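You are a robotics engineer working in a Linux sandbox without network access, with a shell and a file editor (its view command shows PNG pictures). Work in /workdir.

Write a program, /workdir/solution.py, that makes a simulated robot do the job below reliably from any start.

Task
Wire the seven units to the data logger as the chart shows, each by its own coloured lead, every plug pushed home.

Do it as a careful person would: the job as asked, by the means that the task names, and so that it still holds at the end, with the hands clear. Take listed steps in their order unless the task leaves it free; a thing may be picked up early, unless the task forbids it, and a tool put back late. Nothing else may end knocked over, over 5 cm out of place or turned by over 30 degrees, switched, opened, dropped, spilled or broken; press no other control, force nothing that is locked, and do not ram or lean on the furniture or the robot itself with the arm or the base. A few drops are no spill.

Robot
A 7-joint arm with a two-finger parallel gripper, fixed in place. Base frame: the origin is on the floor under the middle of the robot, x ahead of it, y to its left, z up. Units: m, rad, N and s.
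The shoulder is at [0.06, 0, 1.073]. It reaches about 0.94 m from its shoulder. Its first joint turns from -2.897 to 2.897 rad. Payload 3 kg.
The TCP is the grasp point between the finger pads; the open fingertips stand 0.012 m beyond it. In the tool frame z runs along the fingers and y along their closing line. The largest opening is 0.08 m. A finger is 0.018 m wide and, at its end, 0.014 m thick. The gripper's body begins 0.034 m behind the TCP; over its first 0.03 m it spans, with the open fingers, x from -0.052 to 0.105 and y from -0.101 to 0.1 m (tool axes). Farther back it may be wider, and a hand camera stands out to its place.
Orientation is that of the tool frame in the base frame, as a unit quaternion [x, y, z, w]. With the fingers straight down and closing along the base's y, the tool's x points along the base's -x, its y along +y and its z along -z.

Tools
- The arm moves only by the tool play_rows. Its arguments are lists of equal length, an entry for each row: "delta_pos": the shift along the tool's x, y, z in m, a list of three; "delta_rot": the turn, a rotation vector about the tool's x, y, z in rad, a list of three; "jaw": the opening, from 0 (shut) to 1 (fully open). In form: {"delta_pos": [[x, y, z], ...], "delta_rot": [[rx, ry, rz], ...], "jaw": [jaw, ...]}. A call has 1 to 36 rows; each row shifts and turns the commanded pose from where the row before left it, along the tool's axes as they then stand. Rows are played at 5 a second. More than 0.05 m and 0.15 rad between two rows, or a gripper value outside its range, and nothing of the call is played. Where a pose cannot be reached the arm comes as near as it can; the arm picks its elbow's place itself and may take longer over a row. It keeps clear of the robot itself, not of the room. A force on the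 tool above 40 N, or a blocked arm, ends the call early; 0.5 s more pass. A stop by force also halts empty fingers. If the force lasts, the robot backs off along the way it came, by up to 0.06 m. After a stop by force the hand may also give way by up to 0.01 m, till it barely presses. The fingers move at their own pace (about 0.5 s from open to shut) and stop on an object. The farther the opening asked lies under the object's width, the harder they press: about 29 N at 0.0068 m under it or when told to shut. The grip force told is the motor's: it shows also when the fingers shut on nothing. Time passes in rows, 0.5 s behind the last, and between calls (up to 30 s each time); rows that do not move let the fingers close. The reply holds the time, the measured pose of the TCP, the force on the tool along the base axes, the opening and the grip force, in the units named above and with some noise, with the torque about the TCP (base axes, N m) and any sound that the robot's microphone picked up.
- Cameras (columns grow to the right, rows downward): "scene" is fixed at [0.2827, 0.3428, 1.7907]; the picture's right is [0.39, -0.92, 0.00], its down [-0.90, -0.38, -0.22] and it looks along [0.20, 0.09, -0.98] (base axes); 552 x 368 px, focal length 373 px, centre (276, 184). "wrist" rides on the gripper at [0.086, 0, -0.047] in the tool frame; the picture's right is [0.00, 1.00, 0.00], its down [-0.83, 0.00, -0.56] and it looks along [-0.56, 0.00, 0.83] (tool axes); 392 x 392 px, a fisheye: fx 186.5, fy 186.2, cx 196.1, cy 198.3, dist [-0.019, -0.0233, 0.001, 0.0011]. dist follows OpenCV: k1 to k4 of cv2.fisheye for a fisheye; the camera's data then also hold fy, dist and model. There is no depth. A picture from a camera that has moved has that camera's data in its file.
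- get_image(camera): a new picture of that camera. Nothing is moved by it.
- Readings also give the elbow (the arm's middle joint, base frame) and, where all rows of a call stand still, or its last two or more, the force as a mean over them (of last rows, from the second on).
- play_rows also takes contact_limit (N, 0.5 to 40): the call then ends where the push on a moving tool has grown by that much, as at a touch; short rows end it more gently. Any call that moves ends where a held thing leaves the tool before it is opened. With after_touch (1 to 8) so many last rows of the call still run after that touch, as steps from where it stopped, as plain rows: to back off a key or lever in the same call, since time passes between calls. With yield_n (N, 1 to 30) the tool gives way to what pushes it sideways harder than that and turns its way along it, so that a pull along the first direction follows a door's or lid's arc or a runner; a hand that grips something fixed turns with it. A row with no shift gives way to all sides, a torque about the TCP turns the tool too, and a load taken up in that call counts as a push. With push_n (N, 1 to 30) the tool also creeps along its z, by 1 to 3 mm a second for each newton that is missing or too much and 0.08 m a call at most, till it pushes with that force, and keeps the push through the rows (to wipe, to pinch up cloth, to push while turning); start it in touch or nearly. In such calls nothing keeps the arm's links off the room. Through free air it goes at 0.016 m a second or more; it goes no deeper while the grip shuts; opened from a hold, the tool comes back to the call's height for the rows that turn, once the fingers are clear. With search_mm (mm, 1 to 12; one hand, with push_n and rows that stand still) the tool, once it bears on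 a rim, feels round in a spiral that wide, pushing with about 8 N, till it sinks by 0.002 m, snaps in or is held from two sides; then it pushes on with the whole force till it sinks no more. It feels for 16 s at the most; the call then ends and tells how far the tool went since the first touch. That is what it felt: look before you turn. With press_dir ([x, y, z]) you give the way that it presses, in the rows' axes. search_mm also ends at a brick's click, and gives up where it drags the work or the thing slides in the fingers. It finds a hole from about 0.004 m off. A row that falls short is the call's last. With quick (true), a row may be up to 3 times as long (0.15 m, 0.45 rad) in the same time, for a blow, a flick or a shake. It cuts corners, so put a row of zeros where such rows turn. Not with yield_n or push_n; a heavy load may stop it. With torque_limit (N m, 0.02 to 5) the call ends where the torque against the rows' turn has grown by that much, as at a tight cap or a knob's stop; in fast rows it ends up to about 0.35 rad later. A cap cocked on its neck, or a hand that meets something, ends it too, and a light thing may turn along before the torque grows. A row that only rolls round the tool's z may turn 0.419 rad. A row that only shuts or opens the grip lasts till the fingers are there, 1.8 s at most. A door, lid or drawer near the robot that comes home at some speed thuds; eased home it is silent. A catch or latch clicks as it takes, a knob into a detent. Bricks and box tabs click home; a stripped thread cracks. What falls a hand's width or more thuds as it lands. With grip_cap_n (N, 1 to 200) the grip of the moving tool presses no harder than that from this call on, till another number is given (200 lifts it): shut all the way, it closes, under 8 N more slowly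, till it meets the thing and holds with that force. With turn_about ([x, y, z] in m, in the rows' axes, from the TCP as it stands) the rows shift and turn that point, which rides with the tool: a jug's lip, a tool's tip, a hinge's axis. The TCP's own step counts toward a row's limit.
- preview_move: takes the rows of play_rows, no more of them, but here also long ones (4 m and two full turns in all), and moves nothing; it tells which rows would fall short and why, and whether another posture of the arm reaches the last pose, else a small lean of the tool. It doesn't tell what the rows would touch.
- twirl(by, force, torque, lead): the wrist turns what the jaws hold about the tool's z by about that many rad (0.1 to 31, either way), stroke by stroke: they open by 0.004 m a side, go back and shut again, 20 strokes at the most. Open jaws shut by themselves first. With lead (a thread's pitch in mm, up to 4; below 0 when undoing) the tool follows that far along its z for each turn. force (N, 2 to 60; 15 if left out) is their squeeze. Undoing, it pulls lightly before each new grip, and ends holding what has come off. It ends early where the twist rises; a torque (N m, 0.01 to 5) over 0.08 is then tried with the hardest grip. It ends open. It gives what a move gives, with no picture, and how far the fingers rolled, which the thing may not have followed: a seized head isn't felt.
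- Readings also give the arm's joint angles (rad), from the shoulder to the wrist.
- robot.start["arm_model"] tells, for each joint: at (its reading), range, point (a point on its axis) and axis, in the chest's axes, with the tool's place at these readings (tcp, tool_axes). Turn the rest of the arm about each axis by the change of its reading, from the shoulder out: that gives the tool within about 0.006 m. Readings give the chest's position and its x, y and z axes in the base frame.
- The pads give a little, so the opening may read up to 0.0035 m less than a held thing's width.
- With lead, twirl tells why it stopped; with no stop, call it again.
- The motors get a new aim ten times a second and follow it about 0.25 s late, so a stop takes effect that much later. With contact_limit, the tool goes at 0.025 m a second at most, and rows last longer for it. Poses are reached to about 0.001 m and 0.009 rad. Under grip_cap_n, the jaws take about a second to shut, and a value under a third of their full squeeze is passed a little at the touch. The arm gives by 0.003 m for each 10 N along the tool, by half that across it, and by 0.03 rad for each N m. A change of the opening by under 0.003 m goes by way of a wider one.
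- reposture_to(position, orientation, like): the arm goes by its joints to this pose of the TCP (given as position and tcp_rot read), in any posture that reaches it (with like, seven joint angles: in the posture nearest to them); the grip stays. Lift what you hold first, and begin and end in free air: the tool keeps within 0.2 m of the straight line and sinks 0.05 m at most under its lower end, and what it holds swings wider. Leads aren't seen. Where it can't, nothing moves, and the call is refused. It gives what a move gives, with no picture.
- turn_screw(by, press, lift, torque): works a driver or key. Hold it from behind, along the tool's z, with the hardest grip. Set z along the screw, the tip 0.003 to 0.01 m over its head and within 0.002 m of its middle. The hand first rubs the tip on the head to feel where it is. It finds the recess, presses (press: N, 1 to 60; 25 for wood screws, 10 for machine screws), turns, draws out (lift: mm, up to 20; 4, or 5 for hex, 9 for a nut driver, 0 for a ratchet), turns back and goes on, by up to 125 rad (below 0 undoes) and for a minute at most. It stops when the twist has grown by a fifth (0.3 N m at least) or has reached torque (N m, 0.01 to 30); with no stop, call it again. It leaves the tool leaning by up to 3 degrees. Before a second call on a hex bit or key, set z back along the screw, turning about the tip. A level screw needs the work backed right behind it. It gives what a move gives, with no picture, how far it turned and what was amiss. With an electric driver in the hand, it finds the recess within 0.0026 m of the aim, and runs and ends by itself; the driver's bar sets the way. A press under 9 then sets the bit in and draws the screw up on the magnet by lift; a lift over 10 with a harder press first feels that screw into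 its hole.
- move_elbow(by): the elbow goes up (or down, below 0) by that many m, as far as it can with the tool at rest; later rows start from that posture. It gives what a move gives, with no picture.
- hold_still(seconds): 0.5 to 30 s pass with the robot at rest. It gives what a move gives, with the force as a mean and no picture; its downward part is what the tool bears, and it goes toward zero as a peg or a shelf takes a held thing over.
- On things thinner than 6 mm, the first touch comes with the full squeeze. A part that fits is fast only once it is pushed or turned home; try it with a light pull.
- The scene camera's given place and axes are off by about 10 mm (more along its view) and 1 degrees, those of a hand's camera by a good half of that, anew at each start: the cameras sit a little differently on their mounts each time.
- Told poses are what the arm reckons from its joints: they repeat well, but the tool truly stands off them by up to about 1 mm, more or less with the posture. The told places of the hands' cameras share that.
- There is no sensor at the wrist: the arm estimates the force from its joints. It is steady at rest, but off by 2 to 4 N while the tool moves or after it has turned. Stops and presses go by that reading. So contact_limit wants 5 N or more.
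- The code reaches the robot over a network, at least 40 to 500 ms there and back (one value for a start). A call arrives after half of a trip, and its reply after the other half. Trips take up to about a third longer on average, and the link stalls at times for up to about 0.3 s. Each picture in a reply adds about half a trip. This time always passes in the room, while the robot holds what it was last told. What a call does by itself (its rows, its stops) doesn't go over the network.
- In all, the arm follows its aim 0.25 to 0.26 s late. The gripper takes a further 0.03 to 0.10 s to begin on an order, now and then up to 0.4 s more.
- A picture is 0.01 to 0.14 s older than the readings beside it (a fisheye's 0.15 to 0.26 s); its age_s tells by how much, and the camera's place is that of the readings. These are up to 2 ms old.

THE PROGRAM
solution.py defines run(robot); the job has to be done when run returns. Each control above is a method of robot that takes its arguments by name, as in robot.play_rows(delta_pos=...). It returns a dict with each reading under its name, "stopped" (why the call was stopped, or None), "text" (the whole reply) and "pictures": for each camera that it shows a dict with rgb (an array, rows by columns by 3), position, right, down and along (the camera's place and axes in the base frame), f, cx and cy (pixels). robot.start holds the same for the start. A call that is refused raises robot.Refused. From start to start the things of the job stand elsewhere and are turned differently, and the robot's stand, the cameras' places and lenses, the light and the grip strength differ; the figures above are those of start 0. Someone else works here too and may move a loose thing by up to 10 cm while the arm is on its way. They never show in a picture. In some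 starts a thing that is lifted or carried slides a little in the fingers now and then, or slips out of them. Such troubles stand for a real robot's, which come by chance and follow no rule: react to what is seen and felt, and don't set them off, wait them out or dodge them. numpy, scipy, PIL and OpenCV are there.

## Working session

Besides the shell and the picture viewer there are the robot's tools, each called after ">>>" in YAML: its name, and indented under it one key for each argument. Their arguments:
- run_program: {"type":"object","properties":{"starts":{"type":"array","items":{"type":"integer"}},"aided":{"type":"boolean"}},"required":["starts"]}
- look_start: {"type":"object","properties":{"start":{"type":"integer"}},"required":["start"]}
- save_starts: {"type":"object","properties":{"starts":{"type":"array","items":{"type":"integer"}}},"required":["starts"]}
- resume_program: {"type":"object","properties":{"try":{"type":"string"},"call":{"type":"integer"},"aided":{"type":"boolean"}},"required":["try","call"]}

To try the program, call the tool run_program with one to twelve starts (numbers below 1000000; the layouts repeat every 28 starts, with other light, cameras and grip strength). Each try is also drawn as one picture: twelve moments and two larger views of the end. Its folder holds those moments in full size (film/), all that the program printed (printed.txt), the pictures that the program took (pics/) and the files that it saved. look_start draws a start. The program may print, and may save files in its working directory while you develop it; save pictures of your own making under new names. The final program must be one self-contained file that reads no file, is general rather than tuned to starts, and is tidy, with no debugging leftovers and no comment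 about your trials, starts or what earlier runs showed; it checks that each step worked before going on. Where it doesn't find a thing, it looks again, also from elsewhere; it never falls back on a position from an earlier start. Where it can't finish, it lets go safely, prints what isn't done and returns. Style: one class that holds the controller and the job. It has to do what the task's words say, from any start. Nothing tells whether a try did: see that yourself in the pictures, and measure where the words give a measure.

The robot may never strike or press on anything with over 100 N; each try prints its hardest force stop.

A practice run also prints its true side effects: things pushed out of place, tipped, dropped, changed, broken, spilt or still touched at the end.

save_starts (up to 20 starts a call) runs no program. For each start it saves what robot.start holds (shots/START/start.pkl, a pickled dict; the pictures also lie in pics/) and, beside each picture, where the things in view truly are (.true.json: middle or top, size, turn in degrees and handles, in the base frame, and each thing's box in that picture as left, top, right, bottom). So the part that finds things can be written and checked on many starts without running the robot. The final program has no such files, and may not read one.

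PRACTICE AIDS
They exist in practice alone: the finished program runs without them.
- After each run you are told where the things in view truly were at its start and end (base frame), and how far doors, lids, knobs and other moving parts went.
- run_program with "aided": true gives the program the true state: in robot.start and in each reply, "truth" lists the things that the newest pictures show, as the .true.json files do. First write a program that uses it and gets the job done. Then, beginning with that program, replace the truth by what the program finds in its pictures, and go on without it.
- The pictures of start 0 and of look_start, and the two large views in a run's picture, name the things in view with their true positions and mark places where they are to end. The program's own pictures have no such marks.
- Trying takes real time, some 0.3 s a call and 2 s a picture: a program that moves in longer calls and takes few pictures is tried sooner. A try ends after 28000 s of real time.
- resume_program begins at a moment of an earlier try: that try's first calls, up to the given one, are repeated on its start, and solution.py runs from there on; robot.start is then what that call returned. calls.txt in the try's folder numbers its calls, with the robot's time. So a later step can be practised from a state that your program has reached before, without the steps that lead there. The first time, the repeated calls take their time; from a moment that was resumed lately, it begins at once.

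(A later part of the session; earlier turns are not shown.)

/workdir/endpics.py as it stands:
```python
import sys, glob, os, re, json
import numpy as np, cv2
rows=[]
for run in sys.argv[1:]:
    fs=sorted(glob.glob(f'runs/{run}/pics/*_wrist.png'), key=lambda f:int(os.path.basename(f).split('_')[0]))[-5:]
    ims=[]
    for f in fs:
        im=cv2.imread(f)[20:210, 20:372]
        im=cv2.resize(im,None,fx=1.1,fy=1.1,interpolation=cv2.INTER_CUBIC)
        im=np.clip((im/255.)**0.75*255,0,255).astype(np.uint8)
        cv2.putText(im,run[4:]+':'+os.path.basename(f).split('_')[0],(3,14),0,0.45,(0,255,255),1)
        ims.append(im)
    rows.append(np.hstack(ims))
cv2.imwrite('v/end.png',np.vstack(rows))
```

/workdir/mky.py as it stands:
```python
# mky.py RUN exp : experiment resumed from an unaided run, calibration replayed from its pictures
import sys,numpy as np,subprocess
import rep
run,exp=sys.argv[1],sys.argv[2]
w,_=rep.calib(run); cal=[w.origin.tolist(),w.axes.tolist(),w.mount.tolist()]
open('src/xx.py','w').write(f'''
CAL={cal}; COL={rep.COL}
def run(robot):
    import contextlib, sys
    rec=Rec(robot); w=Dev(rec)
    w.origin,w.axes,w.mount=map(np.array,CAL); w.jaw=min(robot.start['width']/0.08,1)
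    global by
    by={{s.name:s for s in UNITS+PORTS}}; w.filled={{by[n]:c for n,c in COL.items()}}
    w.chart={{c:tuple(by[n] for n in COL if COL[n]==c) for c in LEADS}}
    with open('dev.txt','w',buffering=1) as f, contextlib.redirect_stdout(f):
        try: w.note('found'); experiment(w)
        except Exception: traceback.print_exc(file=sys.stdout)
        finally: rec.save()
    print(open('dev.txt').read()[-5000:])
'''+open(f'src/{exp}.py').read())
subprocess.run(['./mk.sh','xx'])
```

View /workdir/v/a.png

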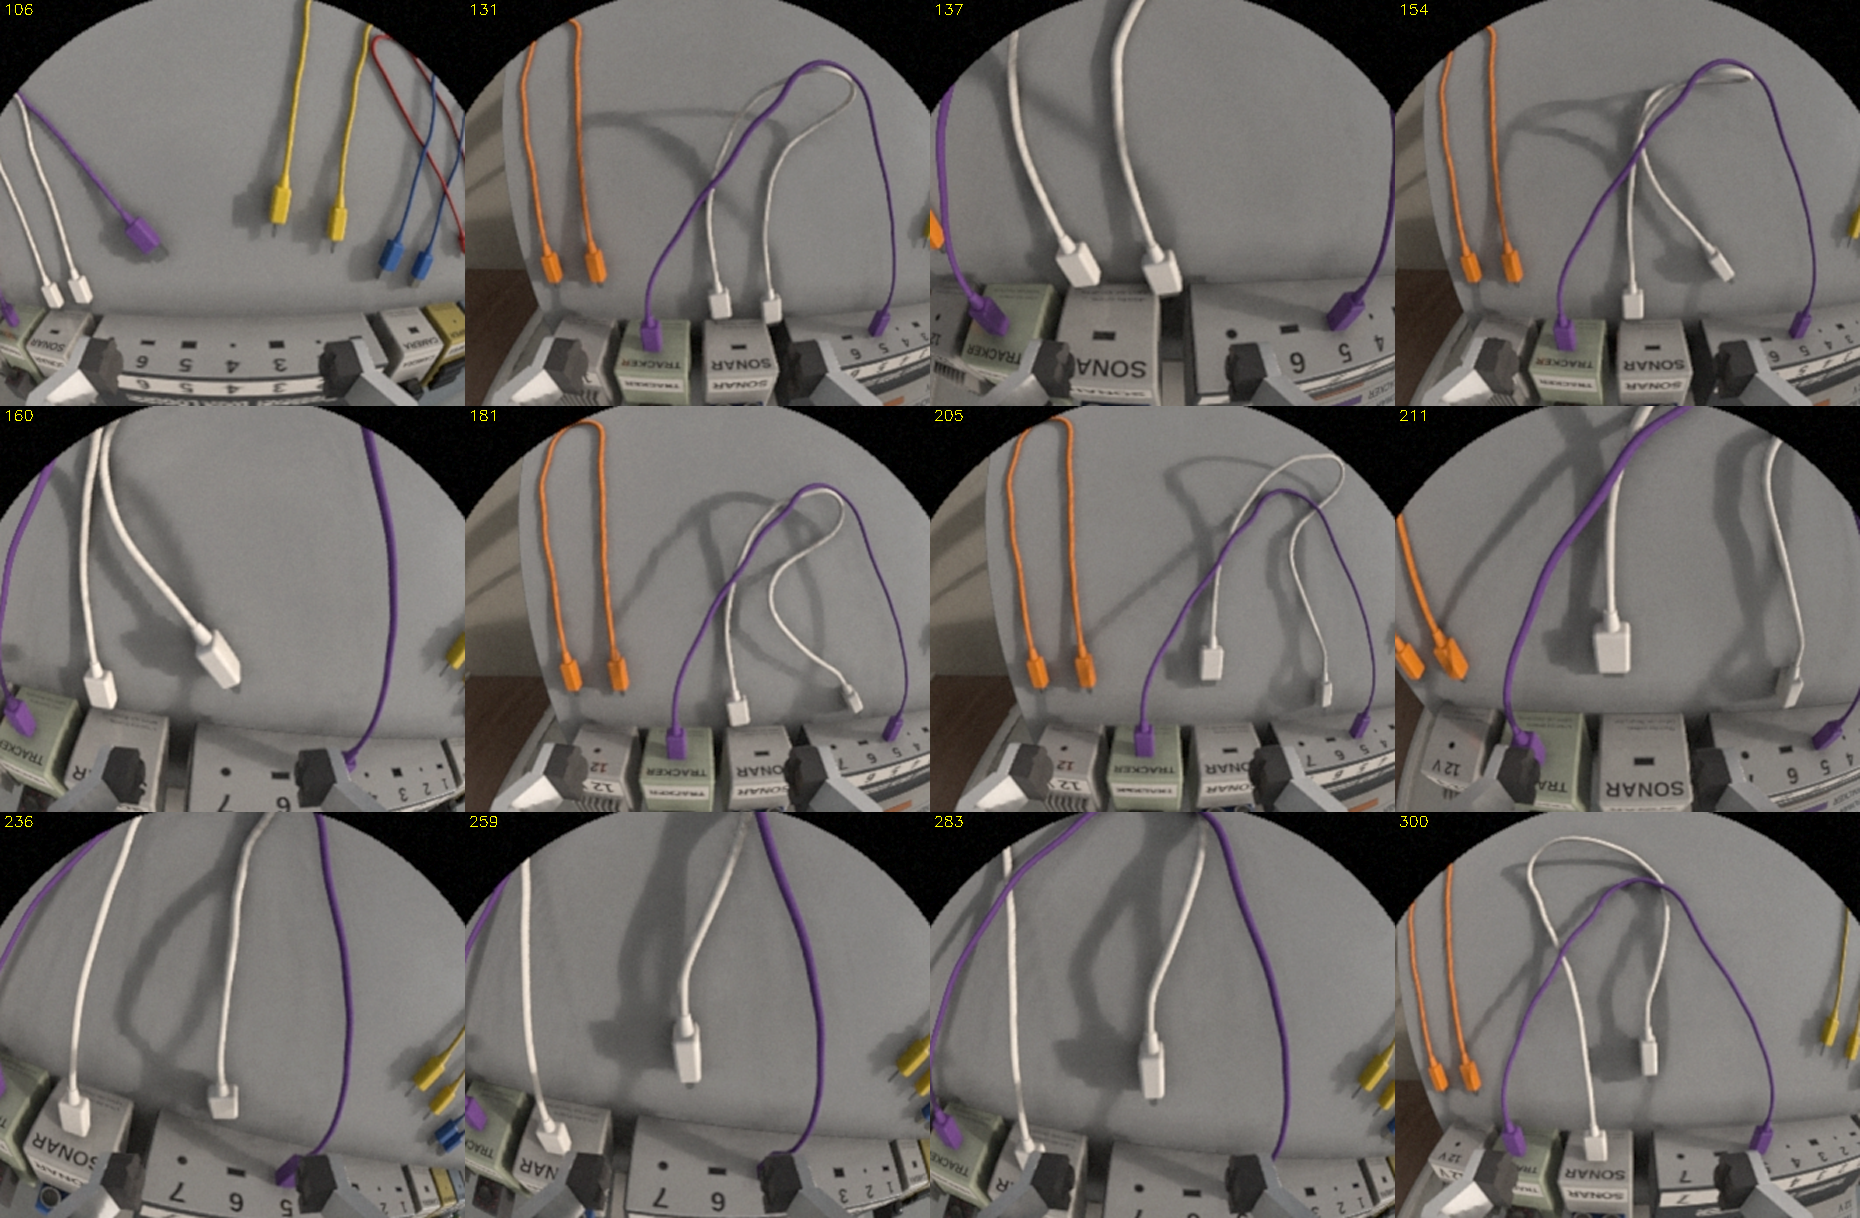

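```bash
cd /workdir && sed -n 639,986p solution.py
```

```text
    def seek(self, colour):
        """A picture from over a free plug of the lead, or over both, or None."""
        def middle(plugs):
            spots = np.array([plug.centre[:2] for plug in plugs if plug.colour == colour])
            return [spots[np.linalg.norm(spots - spots[0], axis=1) < 0.09].mean(0)] if len(spots) else []

        known = [spot + [aside, 0] for spot in middle(self.lying) for aside in (0, -0.06, 0.06)]
        start = known[0][0] if known else self.place[0]
        for place in known + sorted(STATIONS, key=lambda place: abs(place[0] - start)) + CORNERS:
            found = None
            for _ in range(3):
                view = self.look_down(*place)
                seen = middle(view.plugs)
                if not seen:
                    break
                found = view
                if abs(seen[0][0] - place[0]) < 0.03 and abs(min(seen[0][1], HOVER_Y) - min(place[1], HOVER_Y)) < 0.05:
                    break
                place = seen[0]
            if found:
                return found
        return None

    # ---------------------------------------------------------------- mapping the cables

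    @staticmethod
    def cells(points):
        return (np.asarray(points)[..., :2] - MAP_CORNER) / 0.001

    def clouds(self, view, others):
        """Points of each lead: what one picture shows of it, at the height where other pictures show it too."""
        eye = self.eye(view)[0]
        xs = np.arange(eye[0] - 0.3, min(eye[0] + 0.3, TABLE_END + 0.04), 0.001)
        ground = self.grid(xs, np.arange(-0.38, 0.03, 0.001), 0.0)
        pixels = self.project(view, ground)
        for colour, mask in self.lead_masks(view).items():
            shown = self.pick(mask, pixels) > 0.4
            rising = (eye - ground[shown]) / eye[2]
            rays = ground[shown] + HEIGHTS[:, None, None] * rising
            volume = np.zeros((len(HEIGHTS), *shown.shape), np.float32)
            for other in others:
                likely = np.maximum(self.lead_masks(other)[colour], 0.25 * self.hidden(other, colour))
                volume[:, shown] += map_coordinates(likely, self.project(other, rays).T[::-1], order=1).T
            weight, *layers = (cv2.GaussianBlur(layer, (0, 0), 3)[shown] for layer in (np.float32(shown), *volume))
            agreement = np.array(layers) / weight
            best = agreement[1:-1].argmax(0) + 1
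            under, peak, over = (agreement[best + step, np.arange(len(best))] for step in (-1, 0, 1))
            height = HEIGHTS[best] + 0.002 * (over - under) / np.maximum(2 * peak - under - over, 1e-6)
            on_face = (ground[shown][:, 1] > 0) & (height > 0.018)
            sure = (peak > 0.7) & (peak >= np.maximum(under, over)) & ~on_face
            yield colour, (ground[shown] + height[:, None] * rising)[sure]

    def survey(self, *views):
        """Maps of where each lead lies and how high, from pictures from above and two more beside each."""
        counts, sums = ({colour: np.zeros(MAP_SHAPE, np.float32) for colour in LEADS} for _ in range(2))
        middles, plugs, seen = np.array([self.eye(view)[0][0] for view in views]), [], []
        for index, view in enumerate(views):
            def nearest(x):
                return np.abs(np.subtract.outer(x, middles)).argmin(-1) == index

            trio = [view] + [self.hover(self.eye(view)[0] + [aside, -0.05, 0], -0.1) for aside in (0.05, -0.05)]
            for one in trio:
                for colour, points in self.clouds(one, [other for other in trio if other is not one]):
                    cells = np.round(self.cells(points)[:, ::-1]).astype(int)
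                    kept = nearest(points[:, 0]) & ((cells >= 0) & (cells < MAP_SHAPE)).all(1)
                    np.add.at(counts[colour], tuple(cells[kept].T), 1)
                    np.add.at(sums[colour], tuple(cells[kept].T), points[kept, 2])
            plugs += [plug for plug in view.plugs if nearest(plug.centre[0])]
            seen += trio
        counts, sums = ({colour: cv2.blur(layer, (3, 3)) for colour, layer in maps.items()} for maps in (counts, sums))
        return SimpleNamespace(cover={colour: np.minimum(count / 2.4, 1) for colour, count in counts.items()},
                               height={colour: sums[colour] / (counts[colour] + 1e-6) for colour in LEADS},
                               plugs=plugs, views=seen)

    def survey_table(self):
        return self.survey(*[self.look_down(*place) for place in STATIONS])

    def stroke(self, points, thickness):
        """A map of the cells along a line through the points."""
        return cv2.polylines(np.zeros(MAP_SHAPE, np.float32), [np.int32(self.cells(points))], False, 1, thickness)

    def follow(self, scene, colour, place, heading, steps, taken=0):
        """Points and headings along a cable, backwards from a place on it, passing by the cells that are taken."""
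        own = scene.cover[colour] * (1 - taken)
        other = np.max([cover for lead, cover in scene.cover.items() if lead != colour], 0) + taken
        likely, bends, path, blind = np.maximum(own, 0.3 * np.minimum(other, 1)), np.linspace(-0.5, 0.5, 21), [], 0
        likely, heights = cv2.blur(np.float32(likely), (3, 3)), np.float32(own * scene.height[colour])
        while len(path) < steps and blind < 8:
            rays = place - np.array([np.outer(np.arange(2, 18) * 0.001, self.forward(heading + b)) for b in bends])
            best = np.argmax(self.pick(likely, self.cells(rays)).mean(1) - 0.3 * bends ** 2)
            shown, height = (self.pick(np.float32(layer), self.cells(rays))[best, :5].mean()
                             for layer in (own, heights))
            heading += bends[best]
            place = place - 0.004 * self.forward(heading)
            place[2] = height / shown if shown > 0.2 else place[2]
            blind = 0 if shown > 0.2 else blind + 1
            path.append((place, heading))
        return path[:len(path) - blind]

    def trace(self, scene, plug, steps=55, taken=0):
        start = plug.centre - plug.axes[:, 1] * (BODY / 2 + SLEEVE)
        return self.follow(scene, plug.colour, start, self.heading(plug.axes), steps, taken)

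    def seated_strand(self, scene, colour, steps=55):
        """The cable that leaves a lead's plugged-in end, and a map of the cells of its first half."""
        for twin in self.seated_ends(colour):
            path = self.trace(scene, twin, steps)
            return path, self.stroke([twin.centre] + [place for place, _ in path[:55]], 7)
        return [], 0

    def own_cable(self, scene, plug):
        """The cable behind a free plug, told from the strand that leaves the lead's plugged-in end."""
        return self.trace(scene, plug, taken=self.seated_strand(scene, plug.colour)[1])

    def both_ways(self, scene, colour, taken):
        """The paths to either side from a place on the longest piece of a cable that is not taken."""
        cable = cv2.morphologyEx(np.uint8(scene.cover[colour] * (1 - taken) > 0.6), cv2.MORPH_OPEN, np.ones((3, 3)))
        _, labels, stats, _ = cv2.connectedComponentsWithStats(cable)
        if stats[1:, cv2.CC_STAT_AREA].max(initial=0) < 80:
            return []
        cells = np.argwhere(labels == 1 + stats[1:, cv2.CC_STAT_AREA].argmax())
        middle = cells[len(cells) // 8]
        way = np.linalg.svd(cells[np.linalg.norm(cells - middle, axis=1) < 10] - middle)[2][0]
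        start = np.r_[MAP_CORNER + 0.001 * middle[::-1], scene.height[colour][tuple(middle)]]
        one, other = (self.follow(scene, colour, start, np.arctan2(-way[1], way[0]) + turn, 130, taken)
                      for turn in (0, np.pi))
        whole = [(place, heading + np.pi) for place, heading in other[::-1]] + one
        return [whole, [(place, heading + np.pi) for place, heading in whole[::-1]]] if whole else []

    def loose_ends(self, scene, colour):
        """The free plugs of a lead, each with its cable, found by following the cable to its ends."""
        strand, taken = self.seated_strand(scene, colour, 130)
        paths = self.both_ways(scene, colour, taken) if len(strand) < 95 else []
        if strand:
            joint = strand[:55][-1][0]
            paths = [max(paths, key=lambda path: np.linalg.norm(path[-1][0] - joint), default=strand[55:])]
        for path in paths:
            unseen = np.clip(CABLE + BODY + SLEEVE - 0.004 * (len(path) + len(strand[:55])), 0, 0.06)
            path = [(place, (heading + 2 * np.pi) % (2 * np.pi) - np.pi) for place, heading in path[::-1]]
            if len(path) > 12:
                end, heading = path[0][0], path[2][1]
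                hidden = unseen * (end[1] > -0.01)
                yield (Plug(colour, end + (hidden - BODY / 2) * self.forward(heading), self.level(heading), 0),
                       path[max(round((BODY + SLEEVE - hidden) / 0.004), 0):][:55])

    # ---------------------------------------------------------------- taking a plug

    def footprint(self, plug, back, front, margin):
        """A map of the cells under a plug, from so far behind its middle to so far before it."""
        half = LEADS[plug.colour].width / 2 + margin
        corners = np.array([[-half, -back, 0], [half, -back, 0], [half, front, 0], [-half, front, 0]])
        corners = plug.centre + corners @ plug.axes.T
        return cv2.fillConvexPoly(np.zeros(MAP_SHAPE, np.float32), np.int32(self.cells(corners) * 16), 1, shift=4)

    def clutter(self, scene, plug, path):
        """A function that gives what stands in a rectangle over a floor, a plug and its own cable aside.

        It gives five areas in mm²: of flat, low and high cables, of loose plugs and of fixed things.
        """
        top, loose, fixed = np.zeros((3, *MAP_SHAPE), np.float32)
        fixed[round(-MAP_CORNER[1] / 0.001) - 1:] = 1
        for other in scene.plugs:
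            if other.colour != plug.colour or np.linalg.norm(other.centre - plug.centre) > 0.012:
                loose += self.footprint(other, BODY / 2 + 0.003, BODY / 2 + LEADS[other.colour].tip, 0.001)
        for socket, colour in self.filled.items():
            # At the height of the sockets the fingers are wider than at their tips.
            fixed += self.footprint(self.seated(socket, colour), BODY / 2 + 0.022, BODY / 2, 0.003)
            fixed += self.footprint(self.seated(socket, colour), BODY / 2 + 0.004, BODY / 2, 0.012)
        own = self.footprint(plug, BODY / 2 + SLEEVE, BODY / 2 + 0.006, 0.005) * np.float32(plug.centre[2] + 0.018)
        for place, _ in path:
            cv2.circle(own, np.int32(self.cells(place)).tolist(), 5, place[2] + 0.014, -1)
        tip = self.footprint(plug, -BODY / 2, BODY / 2 + 0.02, 0.002) * (plug.centre[2] + 0.018)
        for colour, cover in scene.cover.items():
            ceiling = np.maximum(own * (colour == plug.colour), tip * (colour == "white"))
            lead = (cover > 0.45) & ((ceiling == 0) | (scene.height[colour] > ceiling))
            lead = cv2.morphologyEx(np.uint8(lead), cv2.MORPH_OPEN, np.ones((2, 2)))
            top = np.maximum(top, lead * np.maximum(scene.height[colour], 0.001))
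            loose += cv2.morphologyEx(lead * (scene.height[colour] < 0.02), cv2.MORPH_OPEN,
                                      cv2.getStructuringElement(cv2.MORPH_ELLIPSE, (11, 11)))
        layers = np.dstack([top, 0.016 * (loose > 0), HOUSING_Z * (fixed > 0)]).astype(np.float32)

        def areas(centre, heading, across, along, floor=0.0, headroom=1.0):
            spots = centre + self.grid(np.arange(*across, 0.001), np.arange(*along, 0.001), 0.0) @ self.level(heading).T
            cable, plugs, things = (self.pick(layers, self.cells(spots), cv2.INTER_NEAREST) - floor).T
            cable = cable * (cable < headroom)
            raised, high = np.clip((cable - 0.005) / 0.003, 0, 1), np.clip((cable - 0.016) / 0.006, 0, 1)
            return np.sum([(cable > 0) - raised, raised - high, high, plugs > 0, things > 0], (1, 2))

        return areas

    def hand_fits(self, place, heading, floor=0.0):
        """Whether the hand, with its fingers down on a floor, stays clear of the devices and their plugs."""
        sine, cosine = np.sin(heading), np.cos(heading)
        need = 0.004 + 0.1 * abs(sine) + max(0.022 * cosine, -0.11 * cosine)
        nearest = place[0] + 0.06 * np.sign(sine) * cosine
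        if floor < 0.008 and any(abs(socket.x - nearest) < 0.08 for socket in self.filled):
            need += 0.035 * abs(sine)
        before_logger = abs(place[0]) < 0.16
        return abs(heading) < 2.2 and -place[1] > max(need, 0.041 * before_logger)

    @staticmethod
    def lean(grip):
        """The tilt for a pinch: upright, but leaning near the faces so that the hand's body stays off the devices."""
        return np.interp(-grip.place[1] - 0.04 * abs(np.sin(grip.heading)), (0.042, 0.053), (TILT, UPRIGHT))

    def rate_grip(self, areas, place, heading, width, skew, play, run=0.0, aside=0.0, floor=0.0):
        """What it costs to close the fingers on something over a floor.

        They may slide up to it by a run along its cable, or come in from aside and push high cables away.
        """
        gap, thin = (width + 0.022 * abs(np.tan(skew))) / 2 + play, width < 0.006
        span = -gap - FINGER, gap + FINGER
        found = areas(place - run * self.forward(heading), heading + skew, span, (-0.01, 0.013), floor,
                      HEADROOM if aside else 1)
        cost = (2.5 if thin else 6) * skew ** 2 + 0.3 * (play < 0.004) + found @ (0, 1 / 12, 1 / 15, 1 / 3, 1 / 3)
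        flat = found[0]
        if run:
            swept = areas(place, heading, span, (0.013 - run, 0.011))
            cost += 0.4 + 10 * run + swept @ (1 / 200, 1 / 25, 1 / 150, 1 / 80, 1 / 3)
            flat += swept[0]
        if aside:
            entry = areas(place, heading + skew, np.add(span, aside) + [-0.002, 0.002], (-0.017, 0.013),
                          floor + HEADROOM - 0.005)
            cost += 0.5 + 20 * abs(aside) + entry @ (1 / 15, 1 / 15, 1 / 15, 1 / 3, 1 / 3)
        cost += flat / 8 if thin else min(flat / 20, 1)
        cost += sum(3 * (np.linalg.norm((place - spot)[:2]) < reach) for spot, reach in self.missed)
        return Grip(cost, place, heading + skew, width, 2 * gap, flat > 8 and not thin, run, aside, floor)

    def plan_grip(self, plug, areas):
        """The least hindered way to grip a plug for plugging it in, or None."""
        kind, heading, grips = LEADS[plug.colour], self.heading(plug.axes), []
        for run, aside in [(run, 0) for run in (0, 0.02, 0.035, 0.05)] + [(0, aside) for aside in ASIDE]:
            ends = -BODY / 2 - run, BODY / 2 + kind.tip - run
            sides = -kind.width / 2, kind.width / 2
            covered = areas(plug.centre, heading, sides, ends, 0, HEADROOM if aside else 1)[1:3].sum()
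            for skew, back, play, shift in product((0, -0.15, 0.15, -0.3, 0.3, -0.45, 0.45), (0.0025, 0, 0.006),
                                                   (0.005, 0.003), (0, -0.0015, 0.0015)):
                place = plug.centre + self.level(heading) @ [shift, -back, 0]
                entry = place - run * self.forward(heading) + aside * self.level(heading + skew)[:, 0]
                if self.hand_fits(place, heading + skew) and self.hand_fits(entry, heading + skew):
                    grip = self.rate_grip(areas, place, heading, kind.width, skew, play, run, aside)
                    extra = covered / 20 + 100 * abs(back - 0.0025) + 200 * abs(shift)
                    grips.append(grip._replace(cost=grip.cost + extra))
        return min(grips, key=lambda grip: grip.cost, default=None)

    def holds_on(self, plug, path, areas):
        """The least hindered hold at each place along a plug's cable and, where it is seen, on the plug itself."""
        kind = LEADS[plug.colour]
        places = [(place, heading, 0.0045, BODY / 2 + SLEEVE + 0.004 * (i + 1), 0.5 + 0.04 * i)
                  for i, (place, heading) in enumerate(path)]
        if plug.match:
            on_plug = ((0.003, kind.width, 0), (0.009, kind.width, 0), (0.014, kind.width, 0.3), (0.026, 0.008, 0.5),
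                       (-0.013, kind.width, 1.5), (-0.025, kind.mouth[0] - 0.001, 2))
            places += [(plug.centre - back * plug.axes[:, 1], self.heading(plug.axes), size, back, extra)
                       for back, size, extra in on_plug]
        for place, heading, size, back, extra in places:
            floor, holds = max(place[2] - 0.008, 0), []
            for skew, reverse in product(np.linspace(-0.75, 0.75, 7), (0, 1)):
                facing = (heading + np.pi * (1 + reverse)) % (2 * np.pi) - np.pi
                if self.hand_fits(place, facing + skew, floor) and place[1] > TABLE_FRONT and place[0] < TABLE_END:
                    high = areas(place, facing + skew, (-0.025, 0.025), (-0.01, 0.013), floor + HEADROOM)[:3].any()
                    for aside in [0] + ASIDE * bool(high):
                        if self.hand_fits(place + aside * self.level(facing + skew)[:, 0], facing + skew, floor):
                            grip = self.rate_grip(areas, place, facing, size, skew, 0.0035, 0, aside, floor)
                            holds.append(Hold(grip.cost + extra + reverse, grip, back, heading))
            yield from sorted(holds, key=lambda hold: hold.cost)[:1]

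    def slack_left(self, plug, hold, place):
        """How much cable there is to spare between the lead's plugged-in end and a hold brought to a place."""
        return min([0.4 - max(hold.back, 0.2 * (plug.match == 0)) - np.hypot(place[0] - twin.centre[0], place[1])
                    for twin in self.seated_ends(plug.colour)], default=1)

    def unrest(self, plug, spot):
        """What it costs to bring a plug to a spot: far off, hardly off at all, or where it was laid before."""
        away = np.linalg.norm((spot - plug.centre)[:2])
        again = sum(max(0.06 - np.linalg.norm(spot - before), 0) for before in self.laid)
        return 12 * away + 60 * max(0.04 - away, 0) + 30 * again

    def plan_lift(self, plug, hold, areas):
        """The cost of lifting a plug to a place with room for the fingers, and that place."""
        def cost(spot):
            place = spot - hold.back * AHEAD
            retreat = (hold.grip.place - place) @ self.forward(hold.pointing)
            return (areas(spot, 0, (-0.033, 0.033), (-0.025, 0.03)) @ [1 / 150, 1 / 50, 1 / 60, 1 / 30, 1 / 30]
                    + areas(place, 0, (-0.022, 0.022), (-0.012, 0.012)) @ [0, 1 / 100, 1 / 100, 1 / 30, 1 / 30]
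                    + 100 * max(-self.slack_left(plug, hold, place), retreat - 0.06, 0) + self.unrest(plug, spot))

        behind = areas(hold.grip.place, hold.pointing, (-0.018, 0.018), (-0.035, -0.009), hold.grip.floor)
        spots = self.grid(np.clip(plug.centre[0] + np.arange(-0.11, 0.115, 0.01), -0.5, 0.32),
                          np.arange(-0.2, -0.075, 0.01), 0.0)
        spot = min(spots.reshape(-1, 3), key=cost)
        return behind @ (0, 0.01, 0.01, 0.017, 0.017) + 0.5 * cost(spot), spot

    def plan_drag(self, plug, hold, areas):
        """The cost of dragging a plug by its cable to a place with room for the fingers, and where the hand goes."""
        start, kind, drags = hold.grip.place * [1, 1, 0], LEADS[plug.colour], []
        for far, veer in product((0.04, 0.055, 0.07, 0.09, 0.11), np.linspace(-1.2, 1.2, 9)):
            goal = start - far * self.forward(hold.pointing + veer)
            line = (plug.centre - goal) * [1, 1, 0]
            heading, pulled = np.arctan2(-line[0], line[1]), np.linalg.norm(line) - hold.back
            spot = goal + hold.back * self.forward(heading)
            fits = self.hand_fits(goal, hold.grip.heading) and goal[1] > TABLE_FRONT and goal[0] < TABLE_END
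            if fits and pulled > 0.02:
                after = self.rate_grip(areas, spot, heading, kind.width, 0, 0.005).cost
                after += 5 * (not self.hand_fits(spot, heading))
                snagged = areas(spot, heading, (-0.01, 0.01), (-0.02, pulled - 0.014))
                swept = areas(goal, hold.pointing + veer, (-0.018, 0.018), (-0.012, far - 0.01), hold.grip.floor)
                hindrance = snagged @ (0.01, 0.01, 0.003, 0.005, 0.005) + swept @ (0.003, 0.012, 0.02, 0.003, 0.3)
                drags.append((1 + 0.4 * min(after, 10) + hindrance + 0.4 * veer ** 2 + 0.5 * self.unrest(plug, spot)
                              + 100 * max(-self.slack_left(plug, hold, goal), 0), goal))
        return min(drags, key=lambda drag: drag[0], default=(np.inf, None))

    def plan_draw(self, plug, path, areas):
        """The least hindered way to free a plug, as a hold and a goal, or None.

        A cable that is lifted far behind its plug takes a lasting kink, so there it is only dragged.
        """
        best = None
        for hold in sorted(self.holds_on(plug, path, areas), key=lambda hold: hold.cost):
            if best is None or hold.cost + 0.3 < best[0].cost:
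                cost, goal = (self.plan_lift if hold.back < LIFT_REACH else self.plan_drag)(plug, hold, areas)
                if hold.cost + cost < (best[0].cost if best else np.inf):
                    best = hold._replace(cost=hold.cost + cost), goal
        return best

    def lower(self, place, aside, opening):
        """Lower the open fingers gently, coming in from aside; gives by how much something stopped them short."""
        self.move((place + aside + 0.055 * UP, None, FAST), jaw=opening)
        self.move((place + aside + 0.016 * UP, None, 0.012), *[(place + 0.016 * UP, None, 0.007)] * bool(aside.any()))
        if self.move((place, None, SLOW), contact_limit=6):
            return 0.0
        short = self.place[2] - place[2]
        self.move((np.r_[place[:2], self.place[2] + 0.001], None, SLOW))
        return short

    def refit(self, scene, plug, *views):
        others = [other for other in scene.plugs if np.linalg.norm(other.centre - plug.centre) > 0.012]
        return self.fit_plug(views, plug, LIFTED, others)

    def look_again(self, scene, plug, grip, tilt):
        """The plug as it is seen from close over a grip."""
        self.travel(np.r_[grip.place[:2], 0.08], self.hand(grip.heading, tilt), jaw=0.06, rest=2)
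        near = self.look()
        found = self.refit(scene, plug, scene.views[0], near)
        if found.match < plug.match - 0.35 or np.linalg.norm((found.centre - plug.centre)[:2]) > 0.008:
            raise self.Failed(f"the {plug.colour} plug no longer lies where it did")
        return found
```

```bash
cd /workdir && for f in x1 x3 x4 x5 y0 y1 y2; do echo "=== $f"; cat src/$f.py | head -60; done; grep -l "ROLLED\|UNKINK\|0.011[0-9] m on\|0.013[0-9] m on" runs/*/dev.txt runs/*/printed.txt | tr '\n' ' '
```

```text
=== x1
def run(robot):
    rec=Rec(robot); w=Wiring(rec)
    try:
        w.find_devices()
        print('frame',w.origin.round(4),np.degrees(np.arctan2(w.axes[1,0],w.axes[0,0])).round(2),'mount',(w.mount*1000).round(1),'shoulder',((np.array([0.06,0,0])-w.origin)@w.axes).round(3))
        pickle.dump((w.origin,w.axes,w.mount),open('cal.pkl','wb'))
        for x in (-0.33,-0.05,0.22):
            w.travel([x,-0.08,0.15],w.hand(0,-0.25),rest=1); w.look()
        w.travel([0,-0.06,0.2],w.hand(0,0.6),rest=1); w.look()
        w.travel([0.15,-0.1,0.1],w.hand(),rest=1)
        for t in (0.24,0.35,0.5):
            a,b,_=w.rows([([0.3375,-0.05,0.05],w.hand(0,t),0.04),([0.3375,-0.012,0.05],None,0.01)])
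            r=rec.preview_move(delta_pos=a,delta_rot=b,jaw=[1]*len(a)); print(t,{k:v for k,v in r.items() if k not in('truth',)})
    finally: rec.save()
=== x3
def run(robot):
    rec=Rec(robot); w=Dev(rec)
    try:
        w.find_devices(); w.note('found')
        for p in STATIONS: w.look_down(*p)
        tests=[('green',-1,0.15,(0,0),(0,-0.05),0,6),('green',1,0.15,(0,0),(0.04,0),0.5,6),
               ('red',-1,0.15,(0,0),(-0.04,0),0,6),('red',1,0.0,(0,0),(0.03,0),0,6),
               ('blue',-1,0.15,(-0.016,0),(-0.02,-0.04),0,6),('blue',1,0.15,(0,0),(0,-0.05),0,None),
               ('yellow',-1,0.15,(0,0),(-0.03,-0.03),0.6,4),('yellow',1,0.3,(0.014,0),(0.02,-0.04),0,6)]
        for c,side,tilt,off,d,rot,push in tests:
            v,p=w.seek(c,side); print(c,side,tilt,off,d,rot,push,'\n  before',w.true(c))
            top=p.centre+[off[0],off[1],0]; top[2]=LEADS[c].height
            ax=w.hand(0,tilt); tcp=top-ax@[-0.009*(tilt>0),0,0.012]
            w.travel(tcp+0.012*UP,ax,jaw=0)
            w.move((tcp-0.006*UP,None,0.002),contact_limit=5)
            print('  touch',mm(w.place-tcp),w.reply['wrist_force'],w.true(c))
            goal=w.place+[d[0],d[1],0]
            if push: w.move((goal,w.hand(rot,tilt),0.005),push_n=push,press_dir=(-UP@w.turn).tolist())
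            else: w.move((goal-0.002*UP,w.hand(rot,tilt),0.005))
            w.aim=w.measured()
            print('  moved',mm(w.place-tcp),w.reply['wrist_force'],w.reply['stopped'],w.true(c))
            w.move((w.place+0.05*UP,None,0.02)); print('  after',w.true(c))
        for p in STATIONS: w.look_down(*p)
    except Exception: traceback.print_exc(file=__import__('sys').stdout)
    finally: rec.save()
=== x4
CALS=[(502.1, [0.6904586157204851, 0.3401700879697461, 0.73959873586016], [[0.7074159119207765, 0.706797515248389, 0.0], [-0.706797515248389, 0.7074159119207764, 0.0], [0.0, 0.0, 1.0]], [0.0025469301670624253, -0.005605356365662452, -0.004471360101100574, 0.005233331788038789, -0.001109086030963221, -0.006383840302415238]), (632.1, [0.6551464622974169, 0.4474393479500636, 0.7405947288629414], [[0.707261144977173, 0.7069523836904279, 0.0], [-0.7069523836904279, 0.7072611449771731, 0.0], [0.0, 0.0, 0.9999999999999999]], [0.005732741720877086, 0.0033087944369716714, -0.014693106554246353, -0.01956403195099374, -0.007290955148261267, 0.007345382328946784]), (415.1, [0.6208649764996272, 0.34148006832060684, 0.7409033452936508], [[0.7075345300854903, 0.7066787733735213, 0.0], [-0.7066787733735213, 0.7075345300854904, 0.0], [0.0, 0.0, 1.0]], [-0.0006820669555552136, 0.004724169183224388, -0.005608157961883135, -0.0017628796971428699, -0.0032022448419646897, -0.0026454901040954366])]
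def run(robot):
    rec=Rec(robot); w=Dev(rec)
    try:
        _,o,a,m=min(CALS,key=lambda c:abs(c[0]-robot.start['time_s'])); w.origin,w.axes,w.mount=map(np.array,(o,a,m)); w.note('found')
        for x in (-0.3,-0.05,0.2):
            w.hover([x,-0.125,0.2],-0.25)
            for dx in (-0.05,0.05): w.hover([x+dx,-0.175,0.2],-0.1)
        for eye,tilt in CHART_VIEWS: w.hover(eye,tilt)
    except Exception: traceback.print_exc(file=__import__('sys').stdout)
    finally: rec.save()
=== x5
def run(robot):
    rec=Rec(robot); w=Dev(rec)
    try:
        w.find_devices(); w.read_chart(); w.note('found')
        w.look_down(*STATIONS[0]); w.look_down(*STATIONS[1])
    except Exception: traceback.print_exc()
    finally: rec.save()
=== y0
def find(w,colour,x):
    if not w.lying: w.look_down(x,-0.2)
    view=w.seek(colour); scene=w.survey(view)
    plug=min([w.refit(scene,p,*scene.views) for p in scene.plugs if p.colour==colour],key=lambda p:abs(p.centre[0]-x))
    path=w.own_cable(scene,plug); w.note('plan',scene,plug,None,None,w.open_ends(colour)[0])
    print('true',w.true(colour),'bends',np.degrees(np.diff([w.heading(plug.axes)]+[h for _,h in path[:30]])).round().astype(int).tolist(),'z',[round(p[2]*1000) for p,_ in path[:30:3]])
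    return scene,plug,path
def probe(w,plug):
    w.travel(np.r_[plug.centre[:2],0.08],w.hand(w.heading(plug.axes),0.1),jaw=0.03)
    w.lower(np.r_[plug.centre[:2],GRIP_Z],np.zeros(3),0.028); w.move(jaw=0,rest=1); print('PROBE',w.reply['width']); w.let_go()
def squeeze(w,path,i,span=3):
    a,b=path[max(i-span,0)],path[i+span]; heading=(a[1]+b[1])/2; place=(a[0]+b[0]+2*path[i][0])/4
    heading=(heading+np.pi/2)%np.pi-np.pi/2 if abs(heading)>2 else heading
    w.travel(np.r_[place[:2],0.07],w.hand(heading,0.05),jaw=0.03)
    w.lower(np.r_[place[:2],PINCH_Z],np.zeros(3),0.022); w.move(jaw=0,rest=2); print('squeeze',i,w.reply['width']); w.look(); w.let_go(0.02)
def tplug(w,colour,near):
    c,h,t=min(w.true(colour),key=lambda x:np.linalg.norm(np.array(x[0][:2])/1000-near[:2])); return np.array(c)/1000,np.radians(h)
def sweep(w,colour,near,side,height,roll=0.17,far=0.045,verbose=True):
    kind=LEADS[colour]; c,h=tplug(w,colour,near); e=side*w.level(h)[:,0]; gap=kind.width+0.002
    axes=Rotation.from_rotvec(-side*roll*w.forward(h)).as_matrix()@w.hand(h,0.05)
    lead=axes[:,1]*np.sign(axes[:,1]@e)*gap/2+axes[:,2]*FINGERTIP
    p0=np.r_[c[:2],height]-e*(0.011+0.014)-lead
    w.travel(p0+0.04*UP,axes,jaw=gap); w.move((p0,None,0.008),rest=1); out=[]
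    for k in range(1,int(far/0.005)+1):
        w.move((p0+e*0.005*k+UP*np.clip(0.005*k-0.015,0,0.014)*np.sin(roll),None,0.0025)); q,_=tplug(w,colour,c+e*0.01)
        out.append((round((q-c)@e*1000),round(q[2]*1000,1),round(w.reply['wrist_force'][2])))
    q,h2=tplug(w,colour,c+e*0.01)
    here=w.place; w.move((np.r_[(here+axes[:,2]*0.009)[:2],GRIP_Z],w.hand(h,0.05),0.003),contact_limit=6); w.move(jaw=0,rest=1)
    print('sweep',side,height,out,'dh %.0f'%np.degrees(h2-h),'z',mm(w.place[2]),'W',w.reply['width']); w.let_go(); q,_=tplug(w,colour,q); print('   after',mm(q)); return q
def fold(w,colour,path,i,t0=-0.4,t1=1.0,high=0.09,back=True):
    place,heading=path[i]; heading=(heading+np.pi)%(2*np.pi)-np.pi; z=max(place[2]-0.006,0)+PINCH_Z+0.002
    w.travel(np.r_[place[:2],0.08],w.hand(heading,t0),jaw=0.03)
    off=w.turn[:,2]*0.007
    w.lower(np.r_[(place-off)[:2],z],np.zeros(3),0.016); w.move(jaw=0,rest=1); print('pinch',i,mm(place),w.reply['width'])
    up=np.r_[w.place[:2],high]
    w.move((up,None,0.012),rest=1); print('  up',w.true(colour)[:2])
    w.move((up,w.hand(heading,t1),0.012),rest=2); print('  tilted',w.true(colour),np.degrees(np.arccos(-w.turn[2,2])).round()); w.look()
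    if back: w.move((up-0.02*UP,w.hand(heading,0.5),0.012),rest=1); print('  back',w.true(colour))
    w.move(jaw=0.05,rest=3); w.move((up+0.04*UP,w.hand(heading,0.1),0.02)); print('  after',w.true(colour))
def relay(w,colour,path,i,side,yaw=1.5,unyaw=0.0):
    place,heading=path[i]; heading=(heading+np.pi)%(2*np.pi)-np.pi; z=max(place[2]-0.008,0)+PINCH_Z; b=0.028+0.004*i
    w.travel(np.r_[place[:2],0.08],w.hand(heading,0.2),jaw=0.03)
    w.lower(np.r_[place[:2],z],np.zeros(3),0.016); w.move(jaw=0,rest=1); print('pinch',i,mm(place),w.reply['width'])
    T=lambda: [x for x in w.true(colour) if x[0][1]<-20]
    up=np.r_[w.place[:2],b+0.04]; h2=heading+side*yaw
    w.move((up,w.hand(heading,-0.5),0.012),rest=1); print('  up',T())
    w.move((up,w.hand(h2,-0.5),0.012),rest=1); print('  yawed',T())
    back=-w.forward(heading)
    for f,zz,t in ((0.15,b+0.02,-0.5),(0.4,b,-0.4),(0.65,0.7*b,-0.25),(0.85,0.035,0),(0.9,0.02,0)):
        w.move((np.r_[(up+back*f*b)[:2],zz],w.hand(h2,t),0.008),rest=1); print('   lay',T())
    if unyaw: w.move((w.place,w.hand(h2-side*unyaw,0),0.008),rest=1); print('   unyaw',T())
    w.let_go(0.04); print('  after',T())
def roll(w,colour,near,side,far,b=0.036):
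    c,h=tplug(w,colour,near); e=side*w.level(h)[:,0]; p=np.r_[(c-b*w.forward(h)-e*(0.001+far/4))[:2],FINGERTIP]
    T=lambda: [x for x in w.true(colour) if x[0][1]<-20]
    w.travel(p+0.03*UP,w.hand(h if abs(h)<2 else h-np.pi*np.sign(h),0),jaw=0); w.move((p+0.003*UP,None,0.005),rest=1); print('press',side,far,T(),mm(w.measured_place()[2]),w.reply['wrist_force'][2])
    for k in range(1,int(round(far/0.004))+1):
        w.move((p+0.003*UP+e*0.004*k,None,0.001),rest=1); print('    ',T(),w.reply['wrist_force'][2])
    w.move((w.place+0.01*UP,None,0.002),(w.place+0.05*UP,None,0.02)); print('  after',T()); return tplug(w,colour,near)[0]
def rolled(w,colour,near,r,gap=0.024):
=== y1
def experiment(w):
    w.filled[w.chart['blue'][1]]='blue'
    w.seated_ends=lambda colour: [] if colour=='blue' else Wiring.seated_ends(w,colour)
    view=w.look_down(-0.33,-0.2); scene=w.survey(view)
    plug=min([w.refit(scene,p,*scene.views) for p in scene.plugs if p.colour=='blue'],key=lambda p:p.centre[0])
    path=w.own_cable(scene,plug); grip=w.plan_grip(plug,w.clutter(scene,plug,path))
    k=w.plan_unkink(scene,plug,path); print('kink',k)
    try: w.plug_in(scene,plug,path,grip,w.chart['blue'][0])
    except w.Failed as why: print(why); w.put_down()
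    print('FILLED',len(w.filled))
=== y2
def experiment(w):
    w.filled[w.chart['blue'][1]]='blue'
    w.seated_ends=lambda colour: [] if colour=='blue' else Wiring.seated_ends(w,colour)
    view=w.look_down(-0.33,-0.2); scene=w.survey(view)
    plug=min([w.refit(scene,p,*scene.views) for p in scene.plugs if p.colour=='blue'],key=lambda p:p.centre[0])
    path=w.own_cable(scene,plug); grip=w.plan_grip(plug,w.clutter(scene,plug,path))
    mv=w.move
    def move(*legs,**kw):
        if len(legs)==1 and not kw and np.allclose(np.array(legs[0][0])-w.place,[0,0,0.004],atol=0.0015) and legs[0][2]==SLOW and not getattr(w,'skipped',0):
            w.skipped=1; print('skipped regrip',w.reply['width']); return True
        return mv(*legs,**kw)
    w.move=move
    try: w.plug_in(scene,plug,path,grip,w.chart['blue'][0])
    except w.Failed as why: print(why); w.put_down()
    print('FILLED',len(w.filled))
runs/016_start34/dev.txt runs/017_start13/dev.txt runs/018_start40/dev.txt runs/027_start40/dev.txt runs/029_start40/dev.txt runs/030_start16/dev.txt runs/031_start25/dev.txt runs/031_start56/dev.txt runs/037_start42/dev.txt runs/011_start17/printed.txt runs/012_start5/printed.txt runs/012_start6/printed.txt runs/027_start40/printed.txt runs/029_start40/printed.txt runs/038_start104/printed.txt runs/041_start121/printed.txt 
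```

```bash
cd /workdir && sed -i "s/^NAMES=.*/NAMES=['SONAR']/" src/y4.py && python3 mky.py 041_start125 y4; tail -1 runs/041_start125/calls.txt; python3 endpics.py 041_start125 041_start112 041_start113 041_start114 041_start115 041_start116 041_start120; OMP_NUM_THREADS=1 python3 rep.py 041_start125 041_start11
```

```text
526 937.4 s play_rows
                       BEACON  FORCE BUMPER CAMERA  SONAR TRACKE   12 V port 1 port 2 port 3 port 4 port 5 port 6 port 7
041_start112   0.7412    -0.3    0.0    0.2    0.4   -0.0   -0.1    0.2    0.4    0.5    0.4    0.5    0.3    0.3    0.5
041_start113   0.7413     0.3    0.3    0.4    0.1    0.0   -0.2    0.2    0.3    0.2   -0.1    0.3    0.2    0.3    0.4
041_start114   0.7407     0.8   -0.0   -0.1    0.0   -1.5   -0.3    0.2   -0.1   -0.3   -0.1    0.1   -0.4   -0.5    0.0
041_start115   0.7412    -0.1    0.3    0.1    0.1   -1.3   -0.1    0.2    0.0   -0.2   -0.0    0.1    0.3    0.4    0.6
041_start116   0.7412     0.1   -0.0    0.3    0.4   -0.1   -0.1    0.0    0.1    0.2    0.2    0.3   -0.1    0.3    0.4
041_start125   0.7414    -0.8   -0.6   -0.3    0.1   -0.2    0.3    0.8   -0.2   -0.4    0.3    0.7    0.0    0.5    0.5
041_start112   head      -0.1   -1.0    0.1   -1.4    1.9   -1.6   -1.6    0.8   -0.0   -1.1   -1.4    0.8    0.5   -1.2
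041_start113   head       1.0   -0.3    0.9   -1.2    0.3   -2.2   -1.6    0.6    0.2   -0.8   -2.8   -0.6   -0.4   -1.3
041_start114   head       0.6    0.5    0.9   -0.2    1.2    1.0   -0.8    3.5    1.3    0.4   -0.0    3.2    0.9    0.1
041_start115   head       1.3   -0.7    1.4   -1.3    1.0   -1.1   -1.5    1.7    1.3   -0.8   -1.2   -0.2    0.4   -1.2
041_start116   head       0.6    0.5    1.6   -1.7    1.0    0.8   -0.7    1.3    0.3    0.1   -1.0    2.2    1.8   -0.9
041_start125   head      -0.5   -1.0    1.9   -1.6    3.2   -1.5   -2.0   -0.0   -1.4   -1.3   -0.9    0.1    1.0   -1.2
```

>>> resume_program:
  try: "041_start125"
  call: 526
  aided: true

```text
start 125: the program ran to its end; ended at 978 s after 26 calls; force stops 0; side effects: none; picture: runs/042_start125/film.png
truly, at the start (base frame, m): red lead middle [0.282, 0.242, 0.742]; red plug middle [0.337, 0.369, 0.746], turned -33.0 degrees; red plug middle [0.377, 0.342, 0.746], turned -33.0 degrees; green lead middle [0.226, 0.473, 0.743]; green plug middle [0.335, 0.552, 0.746], turned -64.0 degrees; green plug middle [0.356, 0.508, 0.746], turned -64.0 degrees; yellow lead middle [0.522, 0.155, 0.744]; yellow plug middle [0.526, 0.294, 0.746], turned -10.0 degrees; yellow plug middle [0.573, 0.28, 0.746], turned -13.0 degrees; blue lead middle [0.418, 0.277, 0.743]; blue plug middle [0.484, 0.397, 0.747], turned -39.0 degrees; blue plug middle [0.521, 0.367, 0.747], turned -39.0 degrees; white lead middle [0.566, 0.048, 0.746]; white plug middle [0.702, 0.06, 0.746], turned -73.0 degrees; white plug middle [0.686, 0.106, 0.746], turned -72.0 degrees; purple lead middle [0.601, 0.051, 0.744]
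truly, at the end (base frame, m): red lead middle [0.404, 0.4, 0.79]; red plug middle [0.356, 0.589, 0.78], turned -45.0 degrees; red plug middle [0.593, 0.351, 0.78], turned -46.0 degrees; green lead middle [0.402, 0.387, 0.778]; green plug middle [0.407, 0.534, 0.78], turned -45.0 degrees; green plug middle [0.565, 0.376, 0.78], turned -45.0 degrees; yellow lead middle [0.506, 0.294, 0.761]; yellow plug middle [0.462, 0.483, 0.78], turned -44.0 degrees; yellow plug middle [0.647, 0.297, 0.78], turned -44.0 degrees; blue lead middle [0.477, 0.286, 0.756]; blue plug middle [0.515, 0.429, 0.78], turned -45.0 degrees; blue plug middle [0.62, 0.324, 0.78], turned -45.0 degrees; white lead middle [0.644, 0.138, 0.759]; white plug middle [0.778, 0.163, 0.78], turned -45.0 degrees; white plug middle [0.699, 0.242, 0.779], turned -45.0 degrees; purple lead middle [0.664, 0.114, 0.758]
frame [0.656  0.3054 0.7398] mount [-5.2, -2.2, 2.3, 2.5, -0.5, -0.7]
  truth SONAR white plug [0.779, 0.161, 0.78] -40.0 91
SONAR gripped [] 0.0175
   rest dy -0.07 [-0.6 -0.6  0.3] []
   push dy 0.78 [ -3.6 -14.9   2.6] []
   back dy 0.64 [0.3 1.8 0.8] []
   pull 0.5 dy 0.64 [3.  3.2 0.5] []
   pull 1.0 dy 0.28 [2.8 7.5 0.7] []
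   pull 1.5 dy -0.28 [ 3.   7.4 -1.2] []
   pull 2.0 dy -0.42 [ 3.3  8.2 -0.1] []
   pull 3.0 dy -1.20 [1.9 8.4 0.4] []
   pull 4.0 dy -2.05 [1.6 8.5 1. ] []
   push dy 0.78 [ -3.2 -11.    0.4] []
  truth SONAR white plug [0.778, 0.163, 0.78] -45.0 91
```

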